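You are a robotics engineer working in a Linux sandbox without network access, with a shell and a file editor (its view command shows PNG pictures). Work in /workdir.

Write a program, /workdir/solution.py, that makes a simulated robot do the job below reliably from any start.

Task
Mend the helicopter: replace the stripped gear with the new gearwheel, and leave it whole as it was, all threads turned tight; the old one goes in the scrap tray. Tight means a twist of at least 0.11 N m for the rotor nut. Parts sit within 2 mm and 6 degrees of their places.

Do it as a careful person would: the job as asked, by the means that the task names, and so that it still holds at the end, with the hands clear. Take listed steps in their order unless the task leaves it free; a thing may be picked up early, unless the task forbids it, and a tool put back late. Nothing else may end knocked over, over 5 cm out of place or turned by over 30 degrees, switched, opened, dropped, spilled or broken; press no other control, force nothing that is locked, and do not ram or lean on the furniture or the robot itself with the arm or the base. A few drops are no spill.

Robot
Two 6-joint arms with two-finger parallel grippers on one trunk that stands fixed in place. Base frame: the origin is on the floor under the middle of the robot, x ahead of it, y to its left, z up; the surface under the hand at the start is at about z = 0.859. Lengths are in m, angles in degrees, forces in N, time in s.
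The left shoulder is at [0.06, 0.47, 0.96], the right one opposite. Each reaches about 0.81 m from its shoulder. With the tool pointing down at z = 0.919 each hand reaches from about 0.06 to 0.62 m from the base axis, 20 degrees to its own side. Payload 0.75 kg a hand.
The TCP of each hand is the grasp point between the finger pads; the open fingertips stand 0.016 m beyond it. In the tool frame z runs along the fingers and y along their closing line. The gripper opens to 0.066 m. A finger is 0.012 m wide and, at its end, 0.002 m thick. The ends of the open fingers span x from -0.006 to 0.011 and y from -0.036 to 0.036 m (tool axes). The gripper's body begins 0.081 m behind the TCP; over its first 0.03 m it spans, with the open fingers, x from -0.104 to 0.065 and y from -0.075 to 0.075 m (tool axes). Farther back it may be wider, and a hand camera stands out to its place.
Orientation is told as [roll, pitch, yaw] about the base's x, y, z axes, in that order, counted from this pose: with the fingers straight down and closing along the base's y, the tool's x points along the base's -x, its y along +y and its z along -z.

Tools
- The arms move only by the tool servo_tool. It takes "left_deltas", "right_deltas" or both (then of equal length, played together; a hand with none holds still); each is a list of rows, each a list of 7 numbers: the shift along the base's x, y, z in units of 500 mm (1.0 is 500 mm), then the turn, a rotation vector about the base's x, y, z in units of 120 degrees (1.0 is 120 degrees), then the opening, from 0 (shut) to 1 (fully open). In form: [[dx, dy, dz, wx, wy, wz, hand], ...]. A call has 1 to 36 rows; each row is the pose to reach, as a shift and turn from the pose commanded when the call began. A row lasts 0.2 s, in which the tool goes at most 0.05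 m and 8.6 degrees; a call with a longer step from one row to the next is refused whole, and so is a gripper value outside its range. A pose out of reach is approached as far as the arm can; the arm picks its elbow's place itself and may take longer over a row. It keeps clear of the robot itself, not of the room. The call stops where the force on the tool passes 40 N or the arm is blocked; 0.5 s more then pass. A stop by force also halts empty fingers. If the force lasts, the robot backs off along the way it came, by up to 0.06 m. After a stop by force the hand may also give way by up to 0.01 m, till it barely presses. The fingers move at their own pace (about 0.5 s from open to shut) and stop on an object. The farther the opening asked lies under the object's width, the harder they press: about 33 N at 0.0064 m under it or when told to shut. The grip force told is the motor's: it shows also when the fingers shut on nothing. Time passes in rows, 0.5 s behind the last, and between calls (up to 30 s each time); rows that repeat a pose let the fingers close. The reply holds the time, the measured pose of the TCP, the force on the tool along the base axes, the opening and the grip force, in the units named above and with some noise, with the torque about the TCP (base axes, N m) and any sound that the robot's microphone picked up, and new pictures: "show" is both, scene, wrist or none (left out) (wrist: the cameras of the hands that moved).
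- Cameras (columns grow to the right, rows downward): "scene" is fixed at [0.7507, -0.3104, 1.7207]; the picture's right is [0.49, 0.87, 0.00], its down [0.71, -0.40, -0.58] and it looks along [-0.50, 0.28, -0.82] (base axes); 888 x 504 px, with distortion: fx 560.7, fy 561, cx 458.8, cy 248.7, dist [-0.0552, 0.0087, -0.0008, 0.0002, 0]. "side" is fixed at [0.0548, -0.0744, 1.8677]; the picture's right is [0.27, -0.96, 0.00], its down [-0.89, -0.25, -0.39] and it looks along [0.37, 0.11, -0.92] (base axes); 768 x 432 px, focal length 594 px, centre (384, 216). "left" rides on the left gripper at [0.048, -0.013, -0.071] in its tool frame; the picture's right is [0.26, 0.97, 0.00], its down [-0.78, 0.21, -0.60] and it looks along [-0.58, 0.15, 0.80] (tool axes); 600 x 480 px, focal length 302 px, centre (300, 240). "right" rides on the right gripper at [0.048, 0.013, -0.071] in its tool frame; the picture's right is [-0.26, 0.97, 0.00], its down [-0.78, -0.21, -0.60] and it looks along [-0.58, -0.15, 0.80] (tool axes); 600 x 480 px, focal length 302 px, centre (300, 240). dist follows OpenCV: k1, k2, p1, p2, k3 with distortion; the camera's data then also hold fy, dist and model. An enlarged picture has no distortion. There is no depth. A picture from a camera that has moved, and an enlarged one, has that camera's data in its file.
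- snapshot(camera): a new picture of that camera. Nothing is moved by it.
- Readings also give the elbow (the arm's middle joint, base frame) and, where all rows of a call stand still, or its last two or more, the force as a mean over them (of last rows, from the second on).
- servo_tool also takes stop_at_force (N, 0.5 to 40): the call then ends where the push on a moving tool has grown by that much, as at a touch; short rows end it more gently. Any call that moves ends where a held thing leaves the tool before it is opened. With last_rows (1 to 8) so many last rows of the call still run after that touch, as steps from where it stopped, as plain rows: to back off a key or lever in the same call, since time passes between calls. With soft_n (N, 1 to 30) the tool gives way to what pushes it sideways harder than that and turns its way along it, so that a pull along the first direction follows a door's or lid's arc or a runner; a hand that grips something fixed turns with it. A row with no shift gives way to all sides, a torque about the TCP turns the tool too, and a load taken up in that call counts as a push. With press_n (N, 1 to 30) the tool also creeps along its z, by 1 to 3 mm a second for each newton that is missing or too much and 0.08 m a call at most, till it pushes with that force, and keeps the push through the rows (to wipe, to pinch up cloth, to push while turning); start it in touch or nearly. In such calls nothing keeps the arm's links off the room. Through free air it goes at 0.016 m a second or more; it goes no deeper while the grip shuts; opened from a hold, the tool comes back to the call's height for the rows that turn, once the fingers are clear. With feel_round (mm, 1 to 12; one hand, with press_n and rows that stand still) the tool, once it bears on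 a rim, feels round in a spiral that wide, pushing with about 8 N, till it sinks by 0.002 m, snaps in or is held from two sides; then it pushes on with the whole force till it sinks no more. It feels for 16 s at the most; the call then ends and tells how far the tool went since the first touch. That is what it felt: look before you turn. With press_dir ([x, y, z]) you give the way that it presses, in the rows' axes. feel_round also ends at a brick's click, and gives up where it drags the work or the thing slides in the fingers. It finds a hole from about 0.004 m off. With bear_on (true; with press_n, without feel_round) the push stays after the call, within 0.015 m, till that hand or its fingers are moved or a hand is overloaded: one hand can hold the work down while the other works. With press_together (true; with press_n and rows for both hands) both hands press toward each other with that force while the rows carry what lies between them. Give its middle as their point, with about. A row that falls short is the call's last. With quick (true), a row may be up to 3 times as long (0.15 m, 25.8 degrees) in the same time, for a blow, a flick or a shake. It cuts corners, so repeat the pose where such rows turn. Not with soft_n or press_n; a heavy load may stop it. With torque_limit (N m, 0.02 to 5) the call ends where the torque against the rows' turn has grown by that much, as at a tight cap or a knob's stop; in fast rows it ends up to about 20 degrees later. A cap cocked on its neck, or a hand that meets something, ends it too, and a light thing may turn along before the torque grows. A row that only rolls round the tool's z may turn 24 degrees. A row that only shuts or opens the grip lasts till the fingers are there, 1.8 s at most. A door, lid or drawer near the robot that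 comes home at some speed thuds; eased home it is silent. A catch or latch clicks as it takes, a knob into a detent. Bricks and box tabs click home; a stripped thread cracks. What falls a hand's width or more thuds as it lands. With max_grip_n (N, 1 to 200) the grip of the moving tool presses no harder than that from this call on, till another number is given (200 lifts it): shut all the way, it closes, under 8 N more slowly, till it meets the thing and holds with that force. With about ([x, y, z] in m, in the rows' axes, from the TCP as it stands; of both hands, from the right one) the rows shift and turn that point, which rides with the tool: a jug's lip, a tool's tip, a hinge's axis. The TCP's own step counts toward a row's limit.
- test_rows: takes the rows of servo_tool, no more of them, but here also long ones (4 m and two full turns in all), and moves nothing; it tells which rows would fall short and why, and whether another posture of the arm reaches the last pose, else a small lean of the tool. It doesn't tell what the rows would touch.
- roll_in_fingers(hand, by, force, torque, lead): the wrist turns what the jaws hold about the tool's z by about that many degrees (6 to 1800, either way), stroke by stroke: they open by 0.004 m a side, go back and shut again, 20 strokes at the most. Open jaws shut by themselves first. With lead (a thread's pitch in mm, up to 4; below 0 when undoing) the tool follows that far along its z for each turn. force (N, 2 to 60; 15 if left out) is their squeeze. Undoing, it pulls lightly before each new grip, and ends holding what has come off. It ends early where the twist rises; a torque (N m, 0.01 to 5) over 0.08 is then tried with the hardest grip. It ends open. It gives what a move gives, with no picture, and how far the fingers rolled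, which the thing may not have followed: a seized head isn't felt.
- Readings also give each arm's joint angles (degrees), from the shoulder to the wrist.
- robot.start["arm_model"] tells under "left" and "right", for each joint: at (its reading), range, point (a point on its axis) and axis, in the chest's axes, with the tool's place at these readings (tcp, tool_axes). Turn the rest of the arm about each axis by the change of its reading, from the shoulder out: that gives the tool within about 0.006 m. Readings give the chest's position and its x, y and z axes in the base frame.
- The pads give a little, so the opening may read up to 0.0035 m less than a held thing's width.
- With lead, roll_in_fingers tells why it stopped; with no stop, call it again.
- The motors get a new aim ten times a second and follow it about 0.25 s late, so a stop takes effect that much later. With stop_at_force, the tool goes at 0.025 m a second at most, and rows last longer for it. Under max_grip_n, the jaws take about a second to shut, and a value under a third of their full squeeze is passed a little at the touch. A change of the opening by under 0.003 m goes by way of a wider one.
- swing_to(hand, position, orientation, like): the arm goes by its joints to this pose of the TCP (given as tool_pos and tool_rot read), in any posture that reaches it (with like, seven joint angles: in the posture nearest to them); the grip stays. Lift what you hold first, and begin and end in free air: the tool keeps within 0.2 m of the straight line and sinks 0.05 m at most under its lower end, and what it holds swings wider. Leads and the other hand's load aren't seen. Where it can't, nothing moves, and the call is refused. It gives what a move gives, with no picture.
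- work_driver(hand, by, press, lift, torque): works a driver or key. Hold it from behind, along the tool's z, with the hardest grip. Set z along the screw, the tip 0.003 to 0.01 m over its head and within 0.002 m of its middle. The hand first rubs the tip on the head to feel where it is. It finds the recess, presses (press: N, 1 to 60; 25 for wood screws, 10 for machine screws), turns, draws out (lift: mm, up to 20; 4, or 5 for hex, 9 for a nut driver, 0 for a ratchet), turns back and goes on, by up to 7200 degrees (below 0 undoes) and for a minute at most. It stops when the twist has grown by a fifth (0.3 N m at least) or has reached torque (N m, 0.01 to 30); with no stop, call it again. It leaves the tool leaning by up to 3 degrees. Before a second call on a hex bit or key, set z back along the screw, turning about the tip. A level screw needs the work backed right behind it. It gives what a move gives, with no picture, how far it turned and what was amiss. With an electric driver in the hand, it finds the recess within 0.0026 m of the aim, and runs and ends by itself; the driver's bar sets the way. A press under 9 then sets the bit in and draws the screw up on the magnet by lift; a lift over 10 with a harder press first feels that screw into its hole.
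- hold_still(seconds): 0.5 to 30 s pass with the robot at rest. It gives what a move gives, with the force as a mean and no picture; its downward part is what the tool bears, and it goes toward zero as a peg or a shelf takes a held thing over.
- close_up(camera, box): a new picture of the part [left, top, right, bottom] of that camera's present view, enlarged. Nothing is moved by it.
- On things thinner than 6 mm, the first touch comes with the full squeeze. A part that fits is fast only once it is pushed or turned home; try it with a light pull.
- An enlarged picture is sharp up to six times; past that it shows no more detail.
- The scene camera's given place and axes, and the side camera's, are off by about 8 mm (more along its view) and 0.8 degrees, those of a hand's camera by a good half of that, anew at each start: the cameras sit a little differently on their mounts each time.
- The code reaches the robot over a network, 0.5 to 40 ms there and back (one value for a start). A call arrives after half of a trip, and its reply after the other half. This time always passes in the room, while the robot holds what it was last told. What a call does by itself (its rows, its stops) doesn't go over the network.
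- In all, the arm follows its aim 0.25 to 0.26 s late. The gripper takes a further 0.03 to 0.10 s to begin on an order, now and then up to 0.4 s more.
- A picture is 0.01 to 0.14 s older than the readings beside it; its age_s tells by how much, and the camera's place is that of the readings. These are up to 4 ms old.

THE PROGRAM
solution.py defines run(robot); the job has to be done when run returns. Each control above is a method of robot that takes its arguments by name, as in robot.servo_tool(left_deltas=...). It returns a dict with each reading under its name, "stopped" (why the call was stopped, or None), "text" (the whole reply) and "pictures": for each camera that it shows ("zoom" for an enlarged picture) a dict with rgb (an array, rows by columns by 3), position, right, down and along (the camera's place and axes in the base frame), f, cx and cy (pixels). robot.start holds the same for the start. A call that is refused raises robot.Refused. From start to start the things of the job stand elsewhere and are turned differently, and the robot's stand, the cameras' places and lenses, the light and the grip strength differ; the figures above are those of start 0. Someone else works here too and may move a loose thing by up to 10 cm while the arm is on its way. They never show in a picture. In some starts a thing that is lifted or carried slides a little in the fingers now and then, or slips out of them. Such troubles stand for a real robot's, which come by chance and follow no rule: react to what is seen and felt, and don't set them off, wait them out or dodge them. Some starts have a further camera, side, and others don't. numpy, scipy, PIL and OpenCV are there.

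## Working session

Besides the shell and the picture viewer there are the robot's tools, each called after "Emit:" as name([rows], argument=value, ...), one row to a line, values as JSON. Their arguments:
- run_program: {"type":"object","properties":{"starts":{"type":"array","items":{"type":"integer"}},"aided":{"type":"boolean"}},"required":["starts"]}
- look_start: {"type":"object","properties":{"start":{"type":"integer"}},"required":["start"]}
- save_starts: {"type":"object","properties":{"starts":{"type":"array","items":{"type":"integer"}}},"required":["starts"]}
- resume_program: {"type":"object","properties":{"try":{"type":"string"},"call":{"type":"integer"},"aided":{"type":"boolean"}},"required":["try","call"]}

Start 0 reads:
clock: 0.0
left_tool_pos: [0.2795, 0.2177, 1.1419]
left_tool_rot: [0.7, 0.7, -0.3]
left_wrist_force: [0.3, -0.5, -0.6]
left_wrist_torque: [0.0, 0.0, 0.03]
left_width: 0.0661
left_grip_force: 0.0
left_joint angles: [48.9, -2.0, 0.0, 76.7, 0.1, 106.5, 48.7]
left_elbow: [0.0944, 0.4333, 1.2618]
right_tool_pos: [0.2782, -0.0795, 1.14]
right_tool_rot: [-1.0, 0.7, 0.3]
right_wrist_force: [0.8, 1.5, 0.9]
right_wrist_torque: [0.01, -0.02, -0.05]
right_width: 0.0661
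right_grip_force: 0.0
right_joint angles: [60.8, 25.8, 0.0, 37.4, 0.1, 118.1, 60.5]
right_elbow: [0.1497, -0.3091, 1.2049]
chest position: [0.0001, 0.0, 0.9599]
chest axes: [[1.0, -0.0002, 0.0], [0.0002, 1.0, 0.0], [0.0, 0.0, 1.0]]
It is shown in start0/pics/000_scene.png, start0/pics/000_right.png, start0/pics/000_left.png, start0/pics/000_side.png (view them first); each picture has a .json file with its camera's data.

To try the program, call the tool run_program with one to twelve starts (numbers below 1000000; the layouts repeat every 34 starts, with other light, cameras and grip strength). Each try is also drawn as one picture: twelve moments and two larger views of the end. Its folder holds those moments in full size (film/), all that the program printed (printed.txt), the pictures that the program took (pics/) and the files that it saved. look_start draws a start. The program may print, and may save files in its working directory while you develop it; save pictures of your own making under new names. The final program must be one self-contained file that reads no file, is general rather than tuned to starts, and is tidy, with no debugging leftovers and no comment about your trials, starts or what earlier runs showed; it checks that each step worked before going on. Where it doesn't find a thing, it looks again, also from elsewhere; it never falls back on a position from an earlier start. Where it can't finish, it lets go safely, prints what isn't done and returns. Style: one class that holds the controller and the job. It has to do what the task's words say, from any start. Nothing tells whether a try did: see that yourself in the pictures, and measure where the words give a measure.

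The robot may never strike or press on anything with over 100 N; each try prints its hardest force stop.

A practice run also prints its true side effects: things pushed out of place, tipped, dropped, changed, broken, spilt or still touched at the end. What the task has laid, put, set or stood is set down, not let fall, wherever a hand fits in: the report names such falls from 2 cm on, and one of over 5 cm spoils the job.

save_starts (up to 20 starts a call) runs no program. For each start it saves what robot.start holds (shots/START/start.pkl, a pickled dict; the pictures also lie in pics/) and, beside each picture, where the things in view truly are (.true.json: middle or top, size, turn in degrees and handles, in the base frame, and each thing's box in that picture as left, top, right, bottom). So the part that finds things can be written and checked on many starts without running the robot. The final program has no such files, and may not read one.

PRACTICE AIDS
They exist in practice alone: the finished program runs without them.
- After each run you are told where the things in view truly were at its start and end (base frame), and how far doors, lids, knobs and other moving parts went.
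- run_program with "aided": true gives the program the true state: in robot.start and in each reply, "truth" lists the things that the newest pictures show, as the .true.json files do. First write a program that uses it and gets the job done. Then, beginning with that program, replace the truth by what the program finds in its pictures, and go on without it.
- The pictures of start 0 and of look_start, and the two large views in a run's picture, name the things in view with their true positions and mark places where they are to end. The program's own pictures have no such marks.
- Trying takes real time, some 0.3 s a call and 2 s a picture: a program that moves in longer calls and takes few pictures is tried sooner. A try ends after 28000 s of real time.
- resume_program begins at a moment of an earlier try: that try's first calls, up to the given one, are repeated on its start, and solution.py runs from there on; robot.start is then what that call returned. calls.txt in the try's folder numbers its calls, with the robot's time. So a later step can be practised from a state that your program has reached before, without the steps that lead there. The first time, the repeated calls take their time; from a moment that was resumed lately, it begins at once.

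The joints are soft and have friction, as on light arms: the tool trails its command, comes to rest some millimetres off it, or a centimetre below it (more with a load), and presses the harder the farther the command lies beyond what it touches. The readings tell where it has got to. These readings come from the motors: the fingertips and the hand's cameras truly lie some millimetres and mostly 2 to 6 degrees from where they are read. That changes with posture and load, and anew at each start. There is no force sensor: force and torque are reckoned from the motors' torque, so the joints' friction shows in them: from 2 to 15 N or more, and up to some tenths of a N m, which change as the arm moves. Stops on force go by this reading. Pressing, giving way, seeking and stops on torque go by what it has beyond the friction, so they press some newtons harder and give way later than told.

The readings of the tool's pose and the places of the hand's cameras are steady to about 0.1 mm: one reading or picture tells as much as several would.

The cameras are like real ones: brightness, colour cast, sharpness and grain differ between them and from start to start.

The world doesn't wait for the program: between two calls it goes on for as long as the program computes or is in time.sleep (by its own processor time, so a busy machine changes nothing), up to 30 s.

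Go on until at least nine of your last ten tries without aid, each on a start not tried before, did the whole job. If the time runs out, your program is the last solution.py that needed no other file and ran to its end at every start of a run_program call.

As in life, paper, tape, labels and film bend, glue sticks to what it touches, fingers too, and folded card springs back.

```bash
cd /workdir; ls -laR . | head -50; for f in start0/pics/*.json; do echo $f; cat $f; echo; done; nproc; free -g; python3 -c "import cv2, scipy, numpy; print(cv2.__version__, scipy.__version__, numpy.__version__)"; pip list 2>/dev/null
```

```text
.:
total 16
drwxr-xr-x  4 agent agent 4096 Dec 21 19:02 .
drwxr-xr-x 22 root  root  4096 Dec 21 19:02 ..
drwxr-xr-x  2 agent agent 4096 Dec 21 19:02 pics
drwxr-xr-x  3 agent agent 4096 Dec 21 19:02 start0

./pics:
total 8
drwxr-xr-x 2 agent agent 4096 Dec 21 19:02 .
drwxr-xr-x 4 agent agent 4096 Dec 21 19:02 ..

./start0:
total 12
drwxr-xr-x 3 agent agent 4096 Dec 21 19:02 .
drwxr-xr-x 4 agent agent 4096 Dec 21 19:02 ..
drwxr-xr-x 2 agent agent 4096 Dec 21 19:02 pics

./start0/pics:
total 1832
drwxr-xr-x 2 agent agent   4096 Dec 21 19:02 .
drwxr-xr-x 3 agent agent   4096 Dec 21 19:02 ..
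-rw-r--r-- 1 agent agent    197 Jan  1  1970 000_left.json
-rw-r--r-- 1 agent agent 361355 Jan  1  1970 000_left.png
-rw-r--r-- 1 agent agent    198 Jan  1  1970 000_right.json
-rw-r--r-- 1 agent agent 383399 Jan  1  1970 000_right.png
-rw-r--r-- 1 agent agent    274 Jan  1  1970 000_scene.json
-rw-r--r-- 1 agent agent 599132 Jan  1  1970 000_scene.png
-rw-r--r-- 1 agent agent    198 Jan  1  1970 000_side.json
-rw-r--r-- 1 agent agent 495735 Jan  1  1970 000_side.png
start0/pics/000_left.json
{"position": [0.2332, 0.2042, 1.2136], "right": [-0.2496, 0.9682, 0.0155], "down": [0.7844, 0.1927, 0.5896], "along": [0.568, 0.1593, -0.8075], "f": 301.7, "cx": 300.0, "cy": 240.0, "age_s": 0.136}
start0/pics/000_right.json
{"position": [0.231, -0.066, 1.2116], "right": [0.253, 0.9673, -0.0201], "down": [0.7828, -0.1924, 0.5917], "along": [0.5685, -0.1654, -0.8059], "f": 301.7, "cx": 300.0, "cy": 240.0, "age_s": 0.111}
start0/pics/000_scene.json
{"position": [0.7507, -0.3104, 1.7207], "right": [0.49, 0.8717, 0.0], "down": [0.7116, -0.3999, -0.5777], "along": [-0.5036, 0.283, -0.8163], "f": 560.7, "cx": 458.8, "cy": 248.7, "fy": 561.0, "dist": [-0.0552, 0.0087, -0.0008, 0.0002, 0], "model": "radial", "age_s": 0.123}
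start0/pics/000_side.json
{"position": [0.0548, -0.0744, 1.8677], "right": [0.2727, -0.9621, 0.0], "down": [-0.8866, -0.2512, -0.3884], "along": [0.3737, 0.1059, -0.9215], "f": 593.5, "cx": 384.0, "cy": 216.0, "age_s": 0.11}
2
               total        used        free      shared  buff/cache   available
Mem:               3           0           3           0           0           3
Swap:              0           0           0
4.12.0 1.16.1 2.3.5
```

View /workdir/start0/pics/000_scene.png

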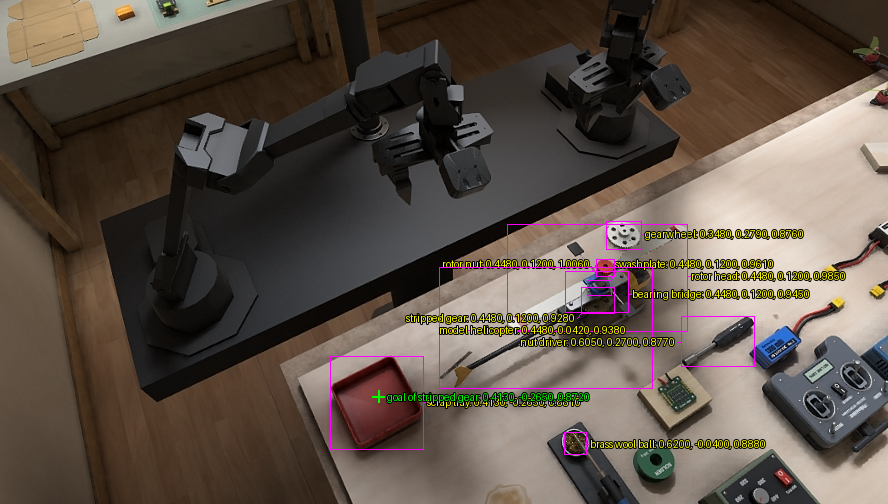

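View /workdir/start0/pics/000_right.png

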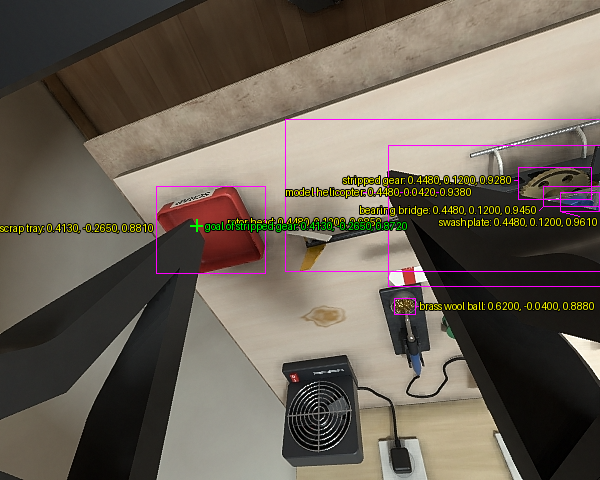

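View /workdir/start0/pics/000_left.png

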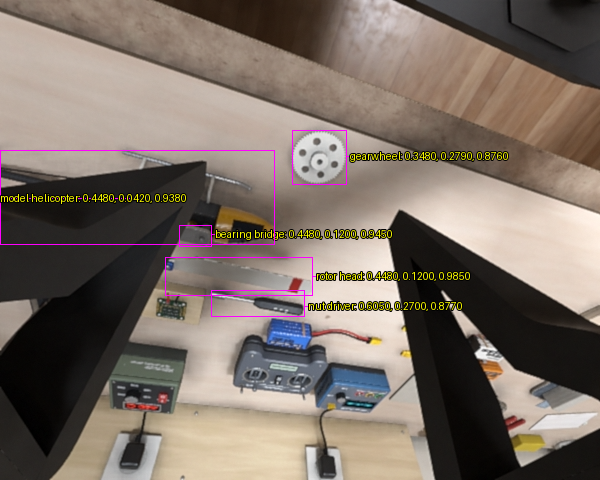

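View /workdir/start0/pics/000_side.png

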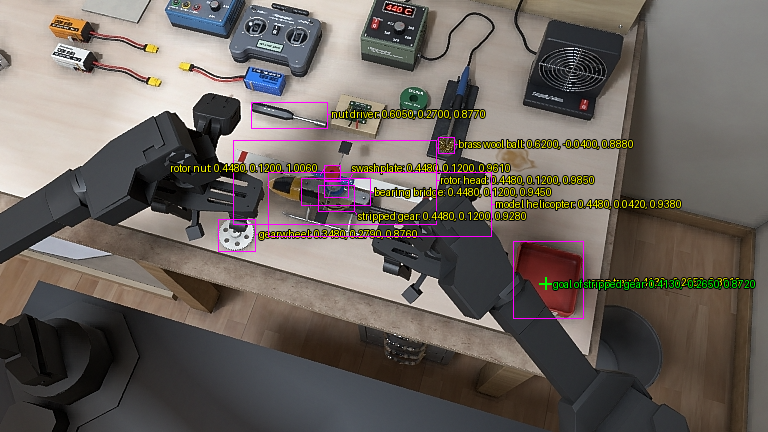

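Emit:
save_starts(starts=[0,1,2,3,4,5,6,7,8,9,10,11,12,13,14,15,16,17,18,19])

```text
shots/0: start.pkl, pics/000_scene.true.json, pics/000_right.true.json, pics/000_left.true.json, pics/000_side.true.json
shots/1: start.pkl, pics/000_scene.true.json, pics/000_right.true.json, pics/000_left.true.json, pics/000_side.true.json
shots/2: start.pkl, pics/000_scene.true.json, pics/000_right.true.json, pics/000_left.true.json, pics/000_side.true.json
shots/3: start.pkl, pics/000_scene.true.json, pics/000_right.true.json, pics/000_left.true.json, pics/000_side.true.json
shots/4: start.pkl, pics/000_scene.true.json, pics/000_right.true.json, pics/000_left.true.json, pics/000_side.true.json
shots/5: start.pkl, pics/000_scene.true.json, pics/000_right.true.json, pics/000_left.true.json, pics/000_side.true.json
shots/6: start.pkl, pics/000_scene.true.json, pics/000_right.true.json, pics/000_left.true.json, pics/000_side.true.json
shots/7: start.pkl, pics/000_scene.true.json, pics/000_right.true.json, pics/000_left.true.json, pics/000_side.true.json
shots/8: start.pkl, pics/000_scene.true.json, pics/000_right.true.json, pics/000_left.true.json, pics/000_side.true.json
shots/9: start.pkl, pics/000_scene.true.json, pics/000_right.true.json, pics/000_left.true.json, pics/000_side.true.json
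shots/10: start.pkl, pics/000_scene.true.json, pics/000_right.true.json, pics/000_left.true.json, pics/000_side.true.json
shots/11: start.pkl, pics/000_scene.true.json, pics/000_right.true.json, pics/000_left.true.json, pics/000_side.true.json
shots/12: start.pkl, pics/000_scene.true.json, pics/000_right.true.json, pics/000_left.true.json, pics/000_side.true.json
shots/13: start.pkl, pics/000_scene.true.json, pics/000_right.true.json, pics/000_left.true.json, pics/000_side.true.json
shots/14: start.pkl, pics/000_scene.true.json, pics/000_right.true.json, pics/000_left.true.json, pics/000_side.true.json
shots/15: start.pkl, pics/000_scene.true.json, pics/000_right.true.json, pics/000_left.true.json, pics/000_side.true.json
shots/16: start.pkl, pics/000_scene.true.json, pics/000_right.true.json, pics/000_left.true.json, pics/000_side.true.json
shots/17: start.pkl, pics/000_scene.true.json, pics/000_right.true.json, pics/000_left.true.json, pics/000_side.true.json
shots/18: start.pkl, pics/000_scene.true.json, pics/000_right.true.json, pics/000_left.true.json, pics/000_side.true.json
shots/19: start.pkl, pics/000_scene.true.json, pics/000_right.true.json, pics/000_left.true.json, pics/000_side.true.json
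```

```bash
cd /workdir; ls -R shots | head -40; cat shots/0/pics/*scene*.true.json
```

```text
shots:
0
1
10
11
12
13
14
15
16
17
18
19
2
3
4
5
6
7
8
9

shots/0:
pics
start.pkl

shots/0/pics:
000_left.json
000_left.png
000_left.true.json
000_right.json
000_right.png
000_right.true.json
000_scene.json
000_scene.png
000_scene.true.json
000_side.json
000_side.png
000_side.true.json

{"time_s": 0.0, "things": [{"name": "gearwheel", "centre": [0.348, 0.279, 0.876], "size": [0.064, 0.064, 0.017], "yaw": -93.0, "tilt": 0, "foot_top_z": [0.868, 0.885], "box": [606, 221, 641, 249]}, {"name": "bearing bridge", "centre": [0.448, 0.12, 0.945], "size": [0.12, 0.02, 0.014], "yaw": -90.0, "tilt": 0, "foot_top_z": [0.938, 0.952], "box": [565, 271, 628, 312]}, {"name": "swashplate", "centre": [0.448, 0.12, 0.961], "size": [0.034, 0.034, 0.018], "yaw": -90.0, "tilt": 0, "foot_top_z": [0.952, 0.97], "box": [587, 280, 611, 295]}, {"name": "rotor head", "centre": [0.448, 0.12, 0.985], "size": [0.352, 0.156, 0.03], "yaw": -90.0, "tilt": 0, "foot_top_z": [0.97, 1.0], "box": [507, 224, 687, 331]}, {"name": "rotor nut", "centre": [0.448, 0.12, 1.006], "size": [0.026, 0.026, 0.013], "yaw": -90.0, "tilt": 0, "foot_top_z": [1.0, 1.013], "box": [596, 259, 614, 276]}, {"name": "stripped gear", "centre": [0.448, 0.12, 0.928], "size": [0.064, 0.064, 0.017], "yaw": -90.0, "tilt": 0, "foot_top_z": [0.92, 0.937], "box": [581, 287, 614, 313]}, {"name": "scrap tray", "top": [0.413, -0.265, 0.872], "size": [0.104, 0.104], "yaw": -90.0}, {"name": "model helicopter", "centre": [0.448, 0.042, 0.938], "size": [0.418, 0.085, 0.141], "yaw": -90.0, "tilt": 0, "foot_top_z": [0.868, 1.009], "box": [439, 267, 652, 388]}, {"name": "scrap tray", "centre": [0.413, -0.265, 0.881], "size": [0.11, 0.11, 0.026], "yaw": -90.0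, "tilt": 0, "foot_top_z": [0.868, 0.894], "box": [330, 356, 423, 449]}, {"name": "nut driver", "centre": [0.605, 0.27, 0.877], "size": [0.021, 0.152, 0.018], "yaw": 180.0, "tilt": 0, "foot_top_z": [0.868, 0.886], "box": [681, 316, 754, 366]}, {"name": "brass wool ball", "centre": [0.62, -0.04, 0.888], "size": [0.033, 0.033, 0.021], "yaw": -90.0, "tilt": 0, "foot_top_z": [0.878, 0.899], "box": [564, 432, 586, 454]}]}
```

Emit:
save_starts(starts=[20,21,22,23,24,25,26,27,28,29,30,31,32,33,34,35,36,37,38,39])

```text
shots/20: start.pkl, pics/000_scene.true.json, pics/000_right.true.json, pics/000_left.true.json, pics/000_side.true.json
shots/21: start.pkl, pics/000_scene.true.json, pics/000_right.true.json, pics/000_left.true.json, pics/000_side.true.json
shots/22: start.pkl, pics/000_scene.true.json, pics/000_right.true.json, pics/000_left.true.json, pics/000_side.true.json
shots/23: start.pkl, pics/000_scene.true.json, pics/000_right.true.json, pics/000_left.true.json, pics/000_side.true.json
shots/24: start.pkl, pics/000_scene.true.json, pics/000_right.true.json, pics/000_left.true.json, pics/000_side.true.json
shots/25: start.pkl, pics/000_scene.true.json, pics/000_right.true.json, pics/000_left.true.json, pics/000_side.true.json
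shots/26: start.pkl, pics/000_scene.true.json, pics/000_right.true.json, pics/000_left.true.json, pics/000_side.true.json
shots/27: start.pkl, pics/000_scene.true.json, pics/000_right.true.json, pics/000_left.true.json, pics/000_side.true.json
shots/28: start.pkl, pics/000_scene.true.json, pics/000_right.true.json, pics/000_left.true.json, pics/000_side.true.json
shots/29: start.pkl, pics/000_scene.true.json, pics/000_right.true.json, pics/000_left.true.json, pics/000_side.true.json
shots/30: start.pkl, pics/000_scene.true.json, pics/000_right.true.json, pics/000_left.true.json, pics/000_side.true.json
shots/31: start.pkl, pics/000_scene.true.json, pics/000_right.true.json, pics/000_left.true.json, pics/000_side.true.json
shots/32: start.pkl, pics/000_scene.true.json, pics/000_right.true.json, pics/000_left.true.json, pics/000_side.true.json
shots/33: start.pkl, pics/000_scene.true.json, pics/000_right.true.json, pics/000_left.true.json, pics/000_side.true.json
shots/34: start.pkl, pics/000_scene.true.json, pics/000_right.true.json, pics/000_left.true.json, pics/000_side.true.json
shots/35: start.pkl, pics/000_scene.true.json, pics/000_right.true.json, pics/000_left.true.json, pics/000_side.true.json
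shots/36: start.pkl, pics/000_scene.true.json, pics/000_right.true.json, pics/000_left.true.json, pics/000_side.true.json
shots/37: start.pkl, pics/000_scene.true.json, pics/000_right.true.json, pics/000_left.true.json, pics/000_side.true.json
shots/38: start.pkl, pics/000_scene.true.json, pics/000_right.true.json, pics/000_left.true.json, pics/000_side.true.json
shots/39: start.pkl, pics/000_scene.true.json, pics/000_right.true.json, pics/000_left.true.json, pics/000_side.true.json
```

```bash
cd /workdir; cat > /tmp/a.py <<'E'
import pickle, json, glob
s=pickle.load(open('shots/0/start.pkl','rb'))
for k,v in s.items():
    if k=='pictures':
        for c,p in v.items(): print(c,{a:(b.shape if a=='rgb' else b) for a,b in p.items()})
    else: print(k,repr(v))
for i in range(40):
    t={}
    for f in glob.glob(f'shots/{i}/pics/*.true.json'):
        for th in json.load(open(f))['things']:
            if 'centre' in th: t[th['name']]=th
    s=pickle.load(open(f'shots/{i}/start.pkl','rb'))
    print('---',i,list(s['pictures']), s['left_tool_pos'], s['right_tool_pos'], s['pictures']['scene']['position'])
    for n in sorted(t):
        th=t[n]; print('   ',n,th['centre'],th['size'],th['yaw'],th['foot_top_z'])
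E
python3 /tmp/a.py > /tmp/a.txt; head -150 /tmp/a.txt
```

```text
stopped None
text 'clock: 0.0\nleft_tool_pos: [0.2795, 0.2177, 1.1419]\nleft_tool_rot: [0.7, 0.7, -0.3]\nleft_wrist_force: [0.3, -0.5, -0.6]\nleft_wrist_torque: [0.0, 0.0, 0.03]\nleft_width: 0.0661\nleft_grip_force: 0.0\nleft_joint angles: [48.9, -2.0, 0.0, 76.7, 0.1, 106.5, 48.7]\nleft_elbow: [0.0944, 0.4333, 1.2618]\nright_tool_pos: [0.2782, -0.0795, 1.14]\nright_tool_rot: [-1.0, 0.7, 0.3]\nright_wrist_force: [0.8, 1.5, 0.9]\nright_wrist_torque: [0.01, -0.02, -0.05]\nright_width: 0.0661\nright_grip_force: 0.0\nright_joint angles: [60.8, 25.8, 0.0, 37.4, 0.1, 118.1, 60.5]\nright_elbow: [0.1497, -0.3091, 1.2049]\nchest position: [0.0001, 0.0, 0.9599]\nchest axes: [[1.0, -0.0002, 0.0], [0.0002, 1.0, 0.0], [0.0, 0.0, 1.0]]'
clock 0.0
left_tool_pos [0.2795, 0.2177, 1.1419]
left_tool_rot [0.7, 0.7, -0.3]
left_wrist_force [0.3, -0.5, -0.6]
left_wrist_torque [0.0, 0.0, 0.03]
left_width 0.0661
left_grip_force 0.0
left_joint angles [48.9, -2.0, 0.0, 76.7, 0.1, 106.5, 48.7]
left_elbow [0.0944, 0.4333, 1.2618]
right_tool_pos [0.2782, -0.0795, 1.14]
right_tool_rot [-1.0, 0.7, 0.3]
right_wrist_force [0.8, 1.5, 0.9]
right_wrist_torque [0.01, -0.02, -0.05]
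right_width 0.0661
right_grip_force 0.0
right_joint angles [60.8, 25.8, 0.0, 37.4, 0.1, 118.1, 60.5]
right_elbow [0.1497, -0.3091, 1.2049]
chest position [0.0001, 0.0, 0.9599]
chest axes [[1.0, -0.0002, 0.0], [0.0002, 1.0, 0.0], [0.0, 0.0, 1.0]]
scene {'position': array([ 0.7507, -0.3104,  1.7207]), 'right': array([0.49  , 0.8717, 0.    ]), 'down': array([ 0.7116, -0.3999, -0.5777]), 'along': array([-0.5036,  0.283 , -0.8163]), 'f': 560.7, 'cx': 458.8, 'cy': 248.7, 'fy': 561.0, 'dist': array([-0.0552,  0.0087, -0.0008,  0.0002,  0.    ]), 'model': 'radial', 'age_s': 0.123, 'rgb': (504, 888, 3)}
right {'position': array([ 0.231 , -0.066 ,  1.2116]), 'right': array([ 0.253 ,  0.9673, -0.0201]), 'down': array([ 0.7828, -0.1924,  0.5917]), 'along': array([ 0.5685, -0.1654, -0.8059]), 'f': 301.7, 'cx': 300.0, 'cy': 240.0, 'age_s': 0.111, 'rgb': (480, 600, 3)}
left {'position': array([0.2332, 0.2042, 1.2136]), 'right': array([-0.2496,  0.9682,  0.0155]), 'down': array([0.7844, 0.1927, 0.5896]), 'along': array([ 0.568 ,  0.1593, -0.8075]), 'f': 301.7, 'cx': 300.0, 'cy': 240.0, 'age_s': 0.136, 'rgb': (480, 600, 3)}
side {'position': array([ 0.0548, -0.0744,  1.8677]), 'right': array([ 0.2727, -0.9621,  0.    ]), 'down': array([-0.8866, -0.2512, -0.3884]), 'along': array([ 0.3737,  0.1059, -0.9215]), 'f': 593.5, 'cx': 384.0, 'cy': 216.0, 'age_s': 0.11, 'rgb': (432, 768, 3)}
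arm_model {'left': {'at': [48.93, -2.05, 0.0, 76.66, 0.11, 106.46, 48.67], 'range': [[-175.0, 175.0], [-104.0, 70.0], [0.0, 0.0], [2.0, 178.0], [-175.0, 175.0], [-105.0, 126.0], [-175.0, 175.0]], 'point': [[0.06, 0.47, -0.048], [0.06, 0.47, 0.0], [0.06, 0.47, 0.0], [0.0921, 0.4332, 0.3019], [0.2187, 0.2878, 0.355], [0.2821, 0.2151, 0.3816], [0.2806, 0.2165, 0.2768]], 'axis': [[0.0, 0.0, -1.0], [0.7539, 0.6569, 0.0], [0.0, 0.0, 0.0], [0.7539, 0.6569, 0.0], [-0.6334, 0.7269, -0.2654], [0.7543, 0.6565, -0.0019], [0.0136, -0.0128, 0.9998]], 'slides': [False, False, False, False, False, False, False], 'tcp': [0.2794, 0.2177, 0.1818], 'tool_axes': [[-0.9999, 0.0043, 0.0129], [0.0044, 0.9999, 0.0127], [-0.0128, 0.0128, -0.9998]]}, 'right': {'at': [60.78, 25.79, 0.0, 37.36, 0.11, 118.1, 60.49], 'range': [[-175.0, 175.0], [-104.0, 70.0], [0.0, 0.0], [2.0, 178.0], [-175.0, 175.0], [-105.0, 126.0], [-175.0, 175.0]], 'point': [[0.06, -0.47, -0.0481], [0.06, -0.47, 0.0], [0.06, -0.47, 0.0], [0.1499, -0.3093, 0.2442], [0.237, -0.1536, 0.3346], [0.2805, -0.0757, 0.3797], [0.2792, -0.0776, 0.275]], 'axis': [[0.0, 0.0, 1.0], [-0.8728, 0.4881, 0.0], [0.0, 0.0, 0.0], [-0.8728, 0.4881, 0.0], [0.4355, 0.7787, 0.4517], [-0.8732, 0.4873, 0.0017], [-0.0121, -0.0181, -0.9998]], 'slides': [False, False, False, False, False, False, False], 'tcp': [0.2782, -0.0793, 0.18], 'tool_axes': [[-0.9999, -0.0051, 0.0114], [-0.0053, 0.9998, -0.0181], [-0.0113, -0.0181, -0.9998]]}}
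--- 0 ['scene', 'right', 'left', 'side'] [0.2795, 0.2177, 1.1419] [0.2782, -0.0795, 1.14] [ 0.7507 -0.3104  1.7207]
    bearing bridge [0.448, 0.12, 0.945] [0.12, 0.02, 0.014] -90.0 [0.938, 0.952]
    brass wool ball [0.62, -0.04, 0.888] [0.033, 0.033, 0.021] -90.0 [0.878, 0.899]
    gearwheel [0.348, 0.279, 0.876] [0.064, 0.064, 0.017] -93.0 [0.868, 0.885]
    model helicopter [0.448, 0.042, 0.938] [0.418, 0.085, 0.141] -90.0 [0.868, 1.009]
    nut driver [0.605, 0.27, 0.877] [0.021, 0.152, 0.018] 180.0 [0.868, 0.886]
    rotor head [0.448, 0.12, 0.985] [0.352, 0.156, 0.03] -90.0 [0.97, 1.0]
    rotor nut [0.448, 0.12, 1.006] [0.026, 0.026, 0.013] -90.0 [1.0, 1.013]
    scrap tray [0.413, -0.265, 0.881] [0.11, 0.11, 0.026] -90.0 [0.868, 0.894]
    stripped gear [0.448, 0.12, 0.928] [0.064, 0.064, 0.017] -90.0 [0.92, 0.937]
    swashplate [0.448, 0.12, 0.961] [0.034, 0.034, 0.018] -90.0 [0.952, 0.97]
--- 1 ['scene', 'right', 'left', 'side'] [0.3025, 0.2899, 1.1417] [0.3002, -0.4699, 1.1565] [ 0.7559 -0.4099  1.7949]
    bearing bridge [0.398, 0.12, 0.945] [0.12, 0.02, 0.014] -90.0 [0.938, 0.952]Traceback (most recent call last):
  File "/tmp/a.py", line 15, in <module>
    th=t[n]; print('   ',n,th['centre'],th['size'],th['yaw'],th['foot_top_z'])
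                                        ~~^^^^^^^^
KeyError: 'size'
```

```bash
cd /workdir; cat > /tmp/a.py <<'E'
import pickle, json, glob
names=set()
for i in range(40):
    t={}
    for f in glob.glob(f'shots/{i}/pics/*.true.json'):
        for th in json.load(open(f))['things']:
            if 'centre' in th and 'size' in th: t[th['name']]=th
            names.add(th['name'])
    s=pickle.load(open(f'shots/{i}/start.pkl','rb'))
    g=lambda n: (tuple(t[n]['centre'][:2])+(t[n]['yaw'],)) if n in t else None
    print(i,len(s['pictures']),'nut',t['rotor nut']['centre'],'heli',t['model helicopter']['yaw'],'head',t['rotor head']['yaw'],t['rotor head']['size'],'gear',g('gearwheel'),'tray',g('scrap tray'),'drv',g('nut driver'), t['model helicopter']['foot_top_z'])
print(names)
E
python3 /tmp/a.py; cat shots/1/pics/000_scene.true.json
```

```text
0 4 nut [0.448, 0.12, 1.006] heli -90.0 head -90.0 [0.352, 0.156, 0.03] gear (0.348, 0.279, -93.0) tray (0.413, -0.265, -90.0) drv (0.605, 0.27, 180.0) [0.868, 1.009]
1 4 nut [0.398, 0.12, 1.006] heli -90.0 head -90.0 [0.352, 0.156, 0.03] gear (0.45, 0.387, -20.0) tray (0.363, -0.265, -90.0) drv (0.555, 0.27, 180.0) [0.868, 1.009]
2 4 nut [0.398, 0.07, 1.006] heli -90.0 head -90.0 [0.352, 0.156, 0.03] gear (0.278, 0.238, 64.0) tray (0.363, -0.315, -90.0) drv (0.555, 0.22, 180.0) [0.868, 1.009]
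3 4 nut [0.448, 0.12, 1.006] heli -90.0 head -90.0 [0.352, 0.156, 0.03] gear (0.318, 0.236, 133.0) tray (0.413, -0.265, -90.0) drv (0.605, 0.27, 180.0) [0.868, 1.009]
4 4 nut [0.448, 0.27, 1.006] heli -90.0 head -90.0 [0.352, 0.156, 0.03] gear (0.36, 0.47, 41.0) tray None drv (0.605, 0.42, 180.0) [0.868, 1.009]
5 4 nut [0.448, 0.27, 1.006] heli -90.0 head -90.0 [0.352, 0.156, 0.03] gear (0.441, 0.499, -55.0) tray None drv (0.605, 0.42, 180.0) [0.868, 1.009]
6 4 nut [0.398, 0.22, 1.006] heli -90.0 head -90.0 [0.352, 0.156, 0.03] gear (0.282, 0.431, 80.0) tray (0.363, -0.165, -90.0) drv (0.555, 0.37, 180.0) [0.868, 1.009]
7 4 nut [0.448, 0.12, 1.006] heli -90.0 head -90.0 [0.352, 0.156, 0.03] gear (0.333, 0.234, 158.0) tray (0.413, -0.265, -90.0) drv (0.605, 0.27, 180.0) [0.868, 1.009]
8 4 nut [0.398, 0.07, 1.006] heli -90.0 head -90.0 [0.352, 0.156, 0.03] gear (0.371, 0.293, -142.0) tray (0.363, -0.315, -90.0) drv (0.555, 0.22, 180.0) [0.868, 1.009]
9 4 nut [0.398, 0.07, 1.006] heli -90.0 head -90.0 [0.352, 0.156, 0.03] gear (0.431, 0.344, 110.0) tray (0.363, -0.315, -90.0) drv (0.555, 0.22, 180.0) [0.868, 1.009]
10 4 nut [0.448, 0.12, 1.006] heli -90.0 head -90.0 [0.352, 0.156, 0.03] gear (0.323, 0.199, 179.0) tray (0.413, -0.265, -90.0) drv None [0.868, 1.009]
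11 4 nut [0.448, 0.12, 1.006] heli -90.0 head -90.0 [0.352, 0.156, 0.03] gear (0.333, 0.252, 39.0) tray (0.413, -0.265, -90.0) drv (0.605, 0.27, 180.0) [0.868, 1.009]
12 4 nut [0.398, 0.12, 1.006] heli -90.0 head -90.0 [0.352, 0.156, 0.03] gear (0.313, 0.32, 41.0) tray (0.363, -0.265, -90.0) drv (0.555, 0.27, 180.0) [0.868, 1.009]
13 4 nut [0.398, 0.07, 1.006] heli -90.0 head -90.0 [0.352, 0.156, 0.03] gear (0.302, 0.259, 5.0) tray (0.363, -0.315, -90.0) drv (0.555, 0.22, 180.0) [0.868, 1.009]
14 4 nut [0.398, 0.17, 1.006] heli -90.0 head -90.0 [0.352, 0.156, 0.03] gear (0.286, 0.335, -115.0) tray (0.363, -0.215, -90.0) drv (0.555, 0.32, 180.0) [0.868, 1.009]
15 4 nut [0.448, 0.22, 1.006] heli -90.0 head -90.0 [0.352, 0.156, 0.03] gear (0.331, 0.292, 152.0) tray (0.413, -0.165, -90.0) drv (0.605, 0.37, 180.0) [0.868, 1.009]
16 4 nut [0.398, 0.22, 1.006] heli -90.0 head -90.0 [0.352, 0.156, 0.03] gear (0.288, 0.351, 15.0) tray (0.363, -0.165, -90.0) drv (0.555, 0.37, 180.0) [0.868, 1.009]
17 4 nut [0.448, 0.27, 1.006] heli -90.0 head -90.0 [0.352, 0.156, 0.03] gear (0.42, 0.48, -146.0) tray None drv (0.605, 0.42, 180.0) [0.868, 1.009]
18 4 nut [0.398, 0.12, 1.006] heli -90.0 head -90.0 [0.352, 0.156, 0.03] gear (0.3, 0.277, -100.0) tray (0.363, -0.265, -90.0) drv (0.555, 0.27, 180.0) [0.868, 1.009]
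19 4 nut [0.398, 0.17, 1.006] heli -90.0 head -90.0 [0.352, 0.156, 0.03] gear (0.285, 0.194, 55.0) tray (0.363, -0.215, -90.0) drv (0.555, 0.32, 180.0) [0.868, 1.009]
20 4 nut [0.448, 0.12, 1.006] heli -90.0 head -90.0 [0.352, 0.156, 0.03] gear (0.489, 0.363, 13.0) tray (0.413, -0.265, -90.0) drv (0.605, 0.27, 180.0) [0.868, 1.009]
21 4 nut [0.398, 0.12, 1.006] heli -90.0 head -90.0 [0.352, 0.156, 0.03] gear (0.413, 0.334, 126.0) tray (0.363, -0.265, -90.0) drv (0.555, 0.27, 180.0) [0.868, 1.009]
22 4 nut [0.398, 0.12, 1.006] heli -90.0 head -90.0 [0.352, 0.156, 0.03] gear (0.445, 0.316, 139.0) tray (0.363, -0.265, -90.0) drv (0.555, 0.27, 180.0) [0.868, 1.009]
23 4 nut [0.448, 0.12, 1.006] heli -90.0 head -90.0 [0.352, 0.156, 0.03] gear (0.35, 0.325, -56.0) tray (0.413, -0.265, -90.0) drv (0.605, 0.27, 180.0) [0.868, 1.009]
24 4 nut [0.448, 0.12, 1.006] heli -90.0 head -90.0 [0.352, 0.156, 0.03] gear (0.337, 0.309, 45.0) tray (0.413, -0.265, -90.0) drv (0.605, 0.27, 180.0) [0.868, 1.009]
25 4 nut [0.448, 0.17, 1.006] heli -90.0 head -90.0 [0.352, 0.156, 0.03] gear (0.359, 0.45, 114.0) tray (0.413, -0.215, -90.0) drv (0.605, 0.32, 180.0) [0.868, 1.009]
26 4 nut [0.498, 0.22, 1.006] heli -90.0 head -90.0 [0.352, 0.156, 0.03] gear (0.437, 0.431, -93.0) tray (0.463, -0.165, -90.0) drv None [0.868, 1.009]
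27 4 nut [0.448, 0.27, 1.006] heli -90.0 head -90.0 [0.352, 0.156, 0.03] gear (0.353, 0.462, -133.0) tray None drv (0.605, 0.42, 180.0) [0.868, 1.009]
28 4 nut [0.448, 0.27, 1.006] heli -90.0 head -90.0 [0.352, 0.156, 0.03] gear (0.483, 0.458, 4.0) tray None drv None [0.868, 1.009]
29 4 nut [0.398, 0.17, 1.006] heli -90.0 head -90.0 [0.352, 0.156, 0.03] gear (0.285, 0.254, 61.0) tray (0.363, -0.215, -90.0) drv (0.555, 0.32, 180.0) [0.868, 1.009]
30 4 nut [0.448, 0.12, 1.006] heli -90.0 head -90.0 [0.352, 0.156, 0.03] gear (0.353, 0.303, -79.0) tray (0.413, -0.265, -90.0) drv (0.605, 0.27, 180.0) [0.868, 1.009]
31 4 nut [0.498, 0.22, 1.006] heli -90.0 head -90.0 [0.352, 0.156, 0.03] gear (0.597, 0.212, 62.0) tray (0.463, -0.165, -90.0) drv None [0.868, 1.009]
32 4 nut [0.448, 0.12, 1.006] heli -90.0 head -90.0 [0.352, 0.156, 0.03] gear (0.404, 0.316, 99.0) tray (0.413, -0.265, -90.0) drv (0.605, 0.27, 180.0) [0.868, 1.009]
33 4 nut [0.398, 0.17, 1.006] heli -90.0 head -90.0 [0.352, 0.156, 0.03] gear (0.424, 0.419, -55.0) tray (0.363, -0.215, -90.0) drv (0.555, 0.32, 180.0) [0.868, 1.009]
34 4 nut [0.448, 0.12, 1.006] heli -90.0 head -90.0 [0.352, 0.156, 0.03] gear (0.348, 0.279, -93.0) tray (0.413, -0.265, -90.0) drv (0.605, 0.27, 180.0) [0.868, 1.009]
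35 4 nut [0.398, 0.12, 1.006] heli -90.0 head -90.0 [0.352, 0.156, 0.03] gear (0.45, 0.387, -20.0) tray (0.363, -0.265, -90.0) drv (0.555, 0.27, 180.0) [0.868, 1.009]
36 4 nut [0.398, 0.07, 1.006] heli -90.0 head -90.0 [0.352, 0.156, 0.03] gear (0.278, 0.238, 63.0) tray (0.363, -0.315, -90.0) drv (0.555, 0.22, 180.0) [0.868, 1.009]
37 4 nut [0.448, 0.12, 1.006] heli -90.0 head -90.0 [0.352, 0.156, 0.03] gear (0.318, 0.236, 133.0) tray (0.413, -0.265, -90.0) drv (0.605, 0.27, 180.0) [0.868, 1.009]
38 4 nut [0.448, 0.27, 1.006] heli -90.0 head -90.0 [0.352, 0.156, 0.03] gear (0.36, 0.47, 41.0) tray None drv (0.605, 0.42, 180.0) [0.868, 1.009]
39 4 nut [0.448, 0.27, 1.006] heli -90.0 head -90.0 [0.352, 0.156, 0.03] gear (0.441, 0.499, -55.0) tray None drv (0.605, 0.42, 180.0) [0.868, 1.009]
{'white battery plug', 'bearing bridge', 'nut driver', 'blue battery minus lead', 'blue battery plus lead', 'rotor nut', 'speed controller board', 'swashplate', 'rotor head', 'pitch stick', 'flight battery', 'gearwheel', 'blue battery plug', 'brass wool ball', 'stripped gear', 'model helicopter', 'scrap tray'}
{"time_s": 0.0, "things": [{"name": "gearwheel", "centre": [0.45, 0.387, 0.876], "size": [0.064, 0.064, 0.017], "yaw": -20.0, "tilt": 0, "foot_top_z": [0.868, 0.885], "box": [652, 200, 687, 228]}, {"name": "bearing bridge", "centre": [0.398, 0.12, 0.945], "size": [0.12, 0.02, 0.014], "yaw": -90.0, "tilt": 0, "foot_top_z": [0.938, 0.952], "box": [527, 229, 583, 274]}, {"name": "swashplate", "centre": [0.398, 0.12, 0.961], "size": [0.034, 0.034, 0.018], "yaw": -90.0, "tilt": 0, "foot_top_z": [0.952, 0.97], "box": [546, 238, 571, 255]}, {"name": "rotor head", "centre": [0.398, 0.12, 0.985], "size": [0.352, 0.156, 0.03], "yaw": -90.0, "tilt": 0, "foot_top_z": [0.97, 1.0], "box": [477,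 175, 632, 298]}, {"name": "rotor nut", "centre": [0.398, 0.12, 1.006], "size": [0.026, 0.026, 0.013], "yaw": -90.0, "tilt": 0, "foot_top_z": [1.0, 1.013], "box": [552, 218, 569, 234]}, {"name": "stripped gear", "centre": [0.398, 0.12, 0.928], "size": [0.064, 0.064, 0.017], "yaw": -90.0, "tilt": 0, "foot_top_z": [0.92, 0.937], "box": [543, 248, 574, 273]}, {"name": "scrap tray", "top": [0.363, -0.265, 0.872], "size": [0.104, 0.104], "yaw": -90.0}, {"name": "model helicopter", "centre": [0.398, 0.042, 0.938], "size": [0.418, 0.085, 0.141], "yaw": -90.0, "tilt": 0, "foot_top_z": [0.868, 1.009], "box": [416, 223, 605, 366]}, {"name": "scrap tray", "centre": [0.363, -0.265, 0.881], "size": [0.11, 0.11, 0.026], "yaw": -90.0, "tilt": 0, "foot_top_z": [0.868, 0.894], "box": [309, 345, 407, 441]}, {"name": "nut driver", "centre": [0.555, 0.27, 0.877], "size": [0.021, 0.152, 0.018], "yaw": 180.0, "tilt": 0, "foot_top_z": [0.868, 0.886], "box": [646, 255, 706, 310]}, {"name": "flight battery", "centre": [0.615, 0.341, 0.883], "size": [0.076, 0.039, 0.031], "yaw": 91.0, "tilt": 0, "foot_top_z": [0.868, 0.899], "box": [706, 257, 751, 301]}, {"name": "speed controller board", "centre": [0.59, 0.14, 0.882], "size": [0.09, 0.07, 0.027], "yaw": -90.0, "tilt": 0, "foot_top_z": [0.868, 0.895], "box": [609, 307, 679, 373]}, {"name": "blue battery plus lead", "centre": [0.603, 0.437, 0.872], "corners": [[0.609, 0.379, 0.88], [0.606, 0.496, 0.872], [0.606, 0.496, 0.872], [0.609, 0.379, 0.88]], "top_z": 0.88, "box": [742, 233, 774, 262]}, {"name": "blue battery minus lead", "centre": [0.611, 0.437, 0.872], "corners": [[0.616, 0.379, 0.88], [0.614, 0.496, 0.872], [0.614, 0.496, 0.872], [0.616, 0.379, 0.88]], "top_z": 0.88, "box": [745, 236, 777, 265]}]}
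```

```bash
cd /workdir; mkdir -p my; cat > /tmp/m.py <<'E'
import cv2, numpy as np
ims=[cv2.imread(f'shots/{i}/pics/000_scene.png') for i in [1,4,10,26,28,31]]
rows=[np.hstack(ims[i:i+2]) for i in range(0,6,2)]
cv2.imwrite('my/m.png',np.vstack(rows))
E
python3 /tmp/m.py
cat > solution.py <<'E'
import numpy as np
def run(robot):
    for cam,box in [('scene',[530,230,678,330]),('scene',[430,200,700,400]),('side',[260,150,388,222]),('scene',[590,205,660,260]),('scene',[670,300,770,380]),('right',[450,110,600,230])]:
        r=robot.close_up(camera=cam,box=box)
        print(r['text'])
        p=r['pictures']['zoom']
        print({a:(b.shape if a=='rgb' else b) for a,b in p.items()})
E
```

```text
(no output)
```

View /workdir/my/m.png

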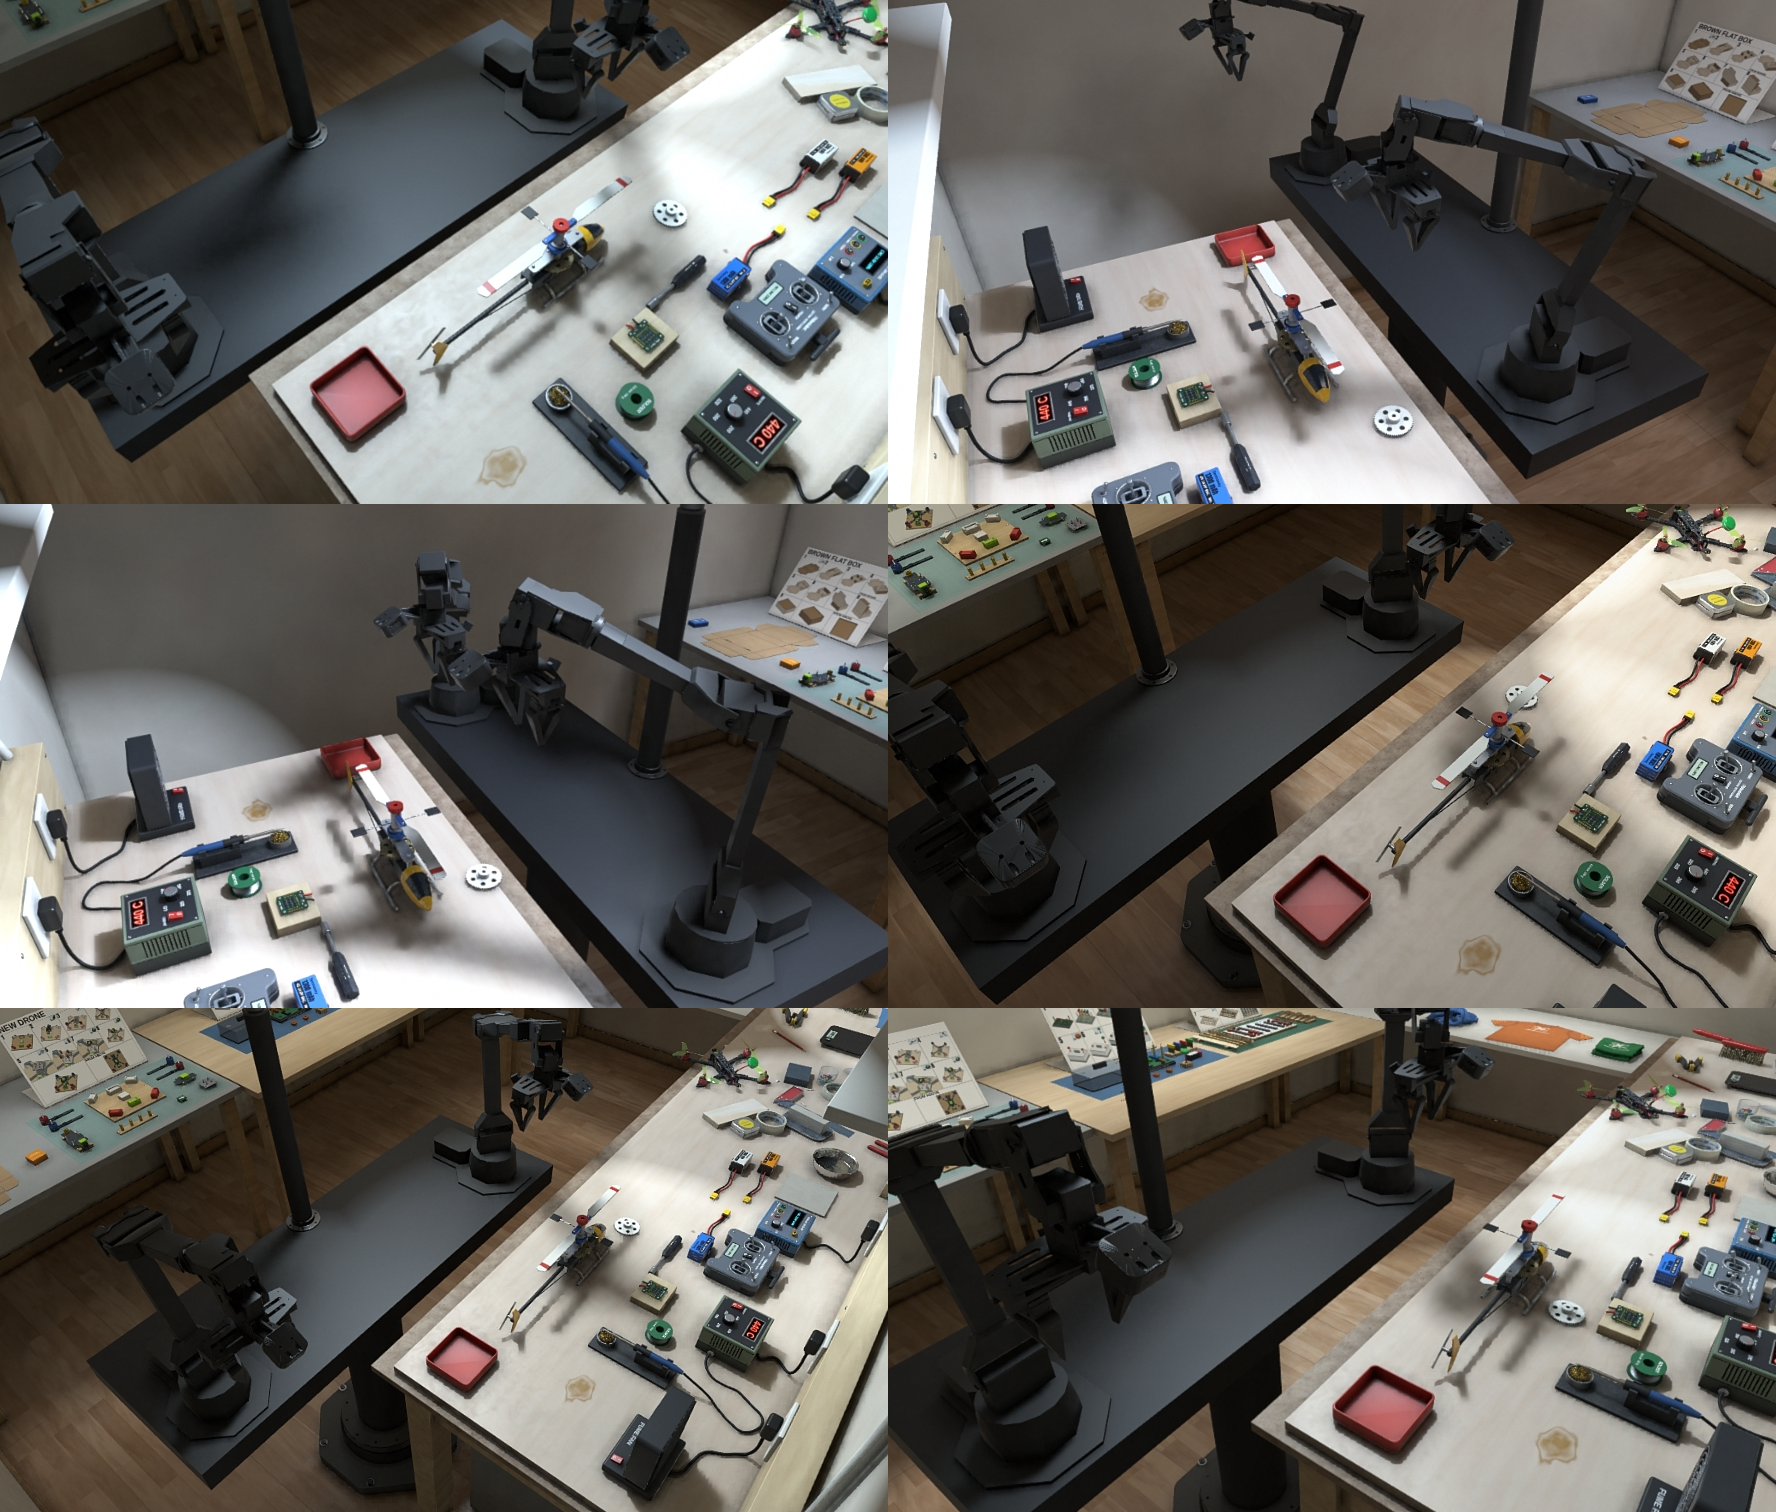

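Emit:
run_program(starts=[0], aided=true)

```text
start 0: the program ran to its end; ended at 0 s after 6 calls; force stops 0; side effects: none; picture: runs/003_start0/film.png
truly, at the start (base frame, m): gearwheel middle [0.348, 0.279, 0.876], turned -93.0 degrees; bearing bridge middle [0.448, 0.12, 0.945], turned -90.0 degrees; swashplate middle [0.448, 0.12, 0.961], turned -90.0 degrees; rotor head middle [0.448, 0.12, 0.985], turned -90.0 degrees; rotor nut middle [0.448, 0.12, 1.006], turned -90.0 degrees; stripped gear middle [0.448, 0.12, 0.928], turned -90.0 degrees; scrap tray top [0.413, -0.265, 0.872], turned -90.0 degrees; model helicopter middle [0.448, 0.042, 0.938], turned -90.0 degrees; scrap tray middle [0.413, -0.265, 0.881], turned -90.0 degrees; nut driver middle [0.605, 0.27, 0.877], turned 180.0 degrees; brass wool ball middle [0.62, -0.04, 0.888], turned -90.0 degrees
truly, at the end (base frame, m): gearwheel middle [0.348, 0.279, 0.876], turned -93.0 degrees; bearing bridge middle [0.448, 0.12, 0.945], turned -90.0 degrees; swashplate middle [0.448, 0.12, 0.961], turned -90.0 degrees; rotor head middle [0.448, 0.12, 0.985], turned -90.0 degrees; rotor nut middle [0.448, 0.12, 1.006], turned -90.0 degrees; stripped gear middle [0.448, 0.12, 0.928], turned -90.0 degrees; scrap tray top [0.413, -0.265, 0.872], turned -90.0 degrees; model helicopter middle [0.448, 0.042, 0.938], turned -90.0 degrees; scrap tray middle [0.413, -0.265, 0.881], turned -90.0 degrees; nut driver middle [0.605, 0.27, 0.877], turned 180.0 degrees; brass wool ball middle [0.62, -0.04, 0.888], turned -90.0 degrees
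5.00 times; it has an f, cx and cy of its own
{'position': array([ 0.7507, -0.3104,  1.7207]), 'right': array([0.49  , 0.8717, 0.    ]), 'down': array([ 0.7116, -0.3999, -0.5777]), 'along': array([-0.5036,  0.283 , -0.8163]), 'f': 2804.5, 'cx': -287.8, 'cy': 93.9, 'age_s': 0.123, 'rgb': (505, 888, 3)}
2.49 times; it has an f, cx and cy of its own
{'position': array([ 0.7507, -0.3104,  1.7207]), 'right': array([0.49  , 0.8717, 0.    ]), 'down': array([ 0.7116, -0.3999, -0.5777]), 'along': array([-0.5036,  0.283 , -0.8163]), 'f': 1396.3, 'cx': 175.3, 'cy': 122.2, 'age_s': 0.13, 'rgb': (505, 888, 3)}
6.00 times; it has an f, cx and cy of its own
{'position': array([ 0.0548, -0.0744,  1.8677]), 'right': array([ 0.2727, -0.9621,  0.    ]), 'down': array([-0.8866, -0.2512, -0.3884]), 'along': array([ 0.3737,  0.1059, -0.9215]), 'f': 3560.7, 'cx': 744.0, 'cy': 396.0, 'age_s': 0.114, 'rgb': (432, 768, 3)}
9.12 times; it has an f, cx and cy of its own
{'position': array([ 0.7507, -0.3104,  1.7207]), 'right': array([0.49  , 0.8717, 0.    ]), 'down': array([ 0.7116, -0.3999, -0.5777]), 'along': array([-0.5036,  0.283 , -0.8163]), 'f': 5113.2, 'cx': -1080.1, 'cy': 400.3, 'age_s': 0.123, 'rgb': (505, 888, 3)}
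6.13 times; it has an f, cx and cy of its own
{'position': array([ 0.7507, -0.3104,  1.7207]), 'right': array([0.49  , 0.8717, 0.    ]), 'down': array([ 0.7116, -0.3999, -0.5777]), 'along': array([-0.5036,  0.283 , -0.8163]), 'f': 3439.3, 'cx': -1182.8, 'cy': -317.8, 'age_s': 0.107, 'rgb': (505, 888, 3)}
4.00 times; it has an f, cx and cy of its own
{'position': array([ 0.2312, -0.0657,  1.2116]), 'right': array([ 0.2528,  0.9674, -0.018 ]), 'down': array([ 0.7822, -0.1934,  0.5922]), 'along': array([ 0.5694, -0.1638, -0.8056]), 'f': 1206.6, 'cx': -600.0, 'cy': 520.0, 'age_s': 0.125, 'rgb': (480, 600, 3)}
```

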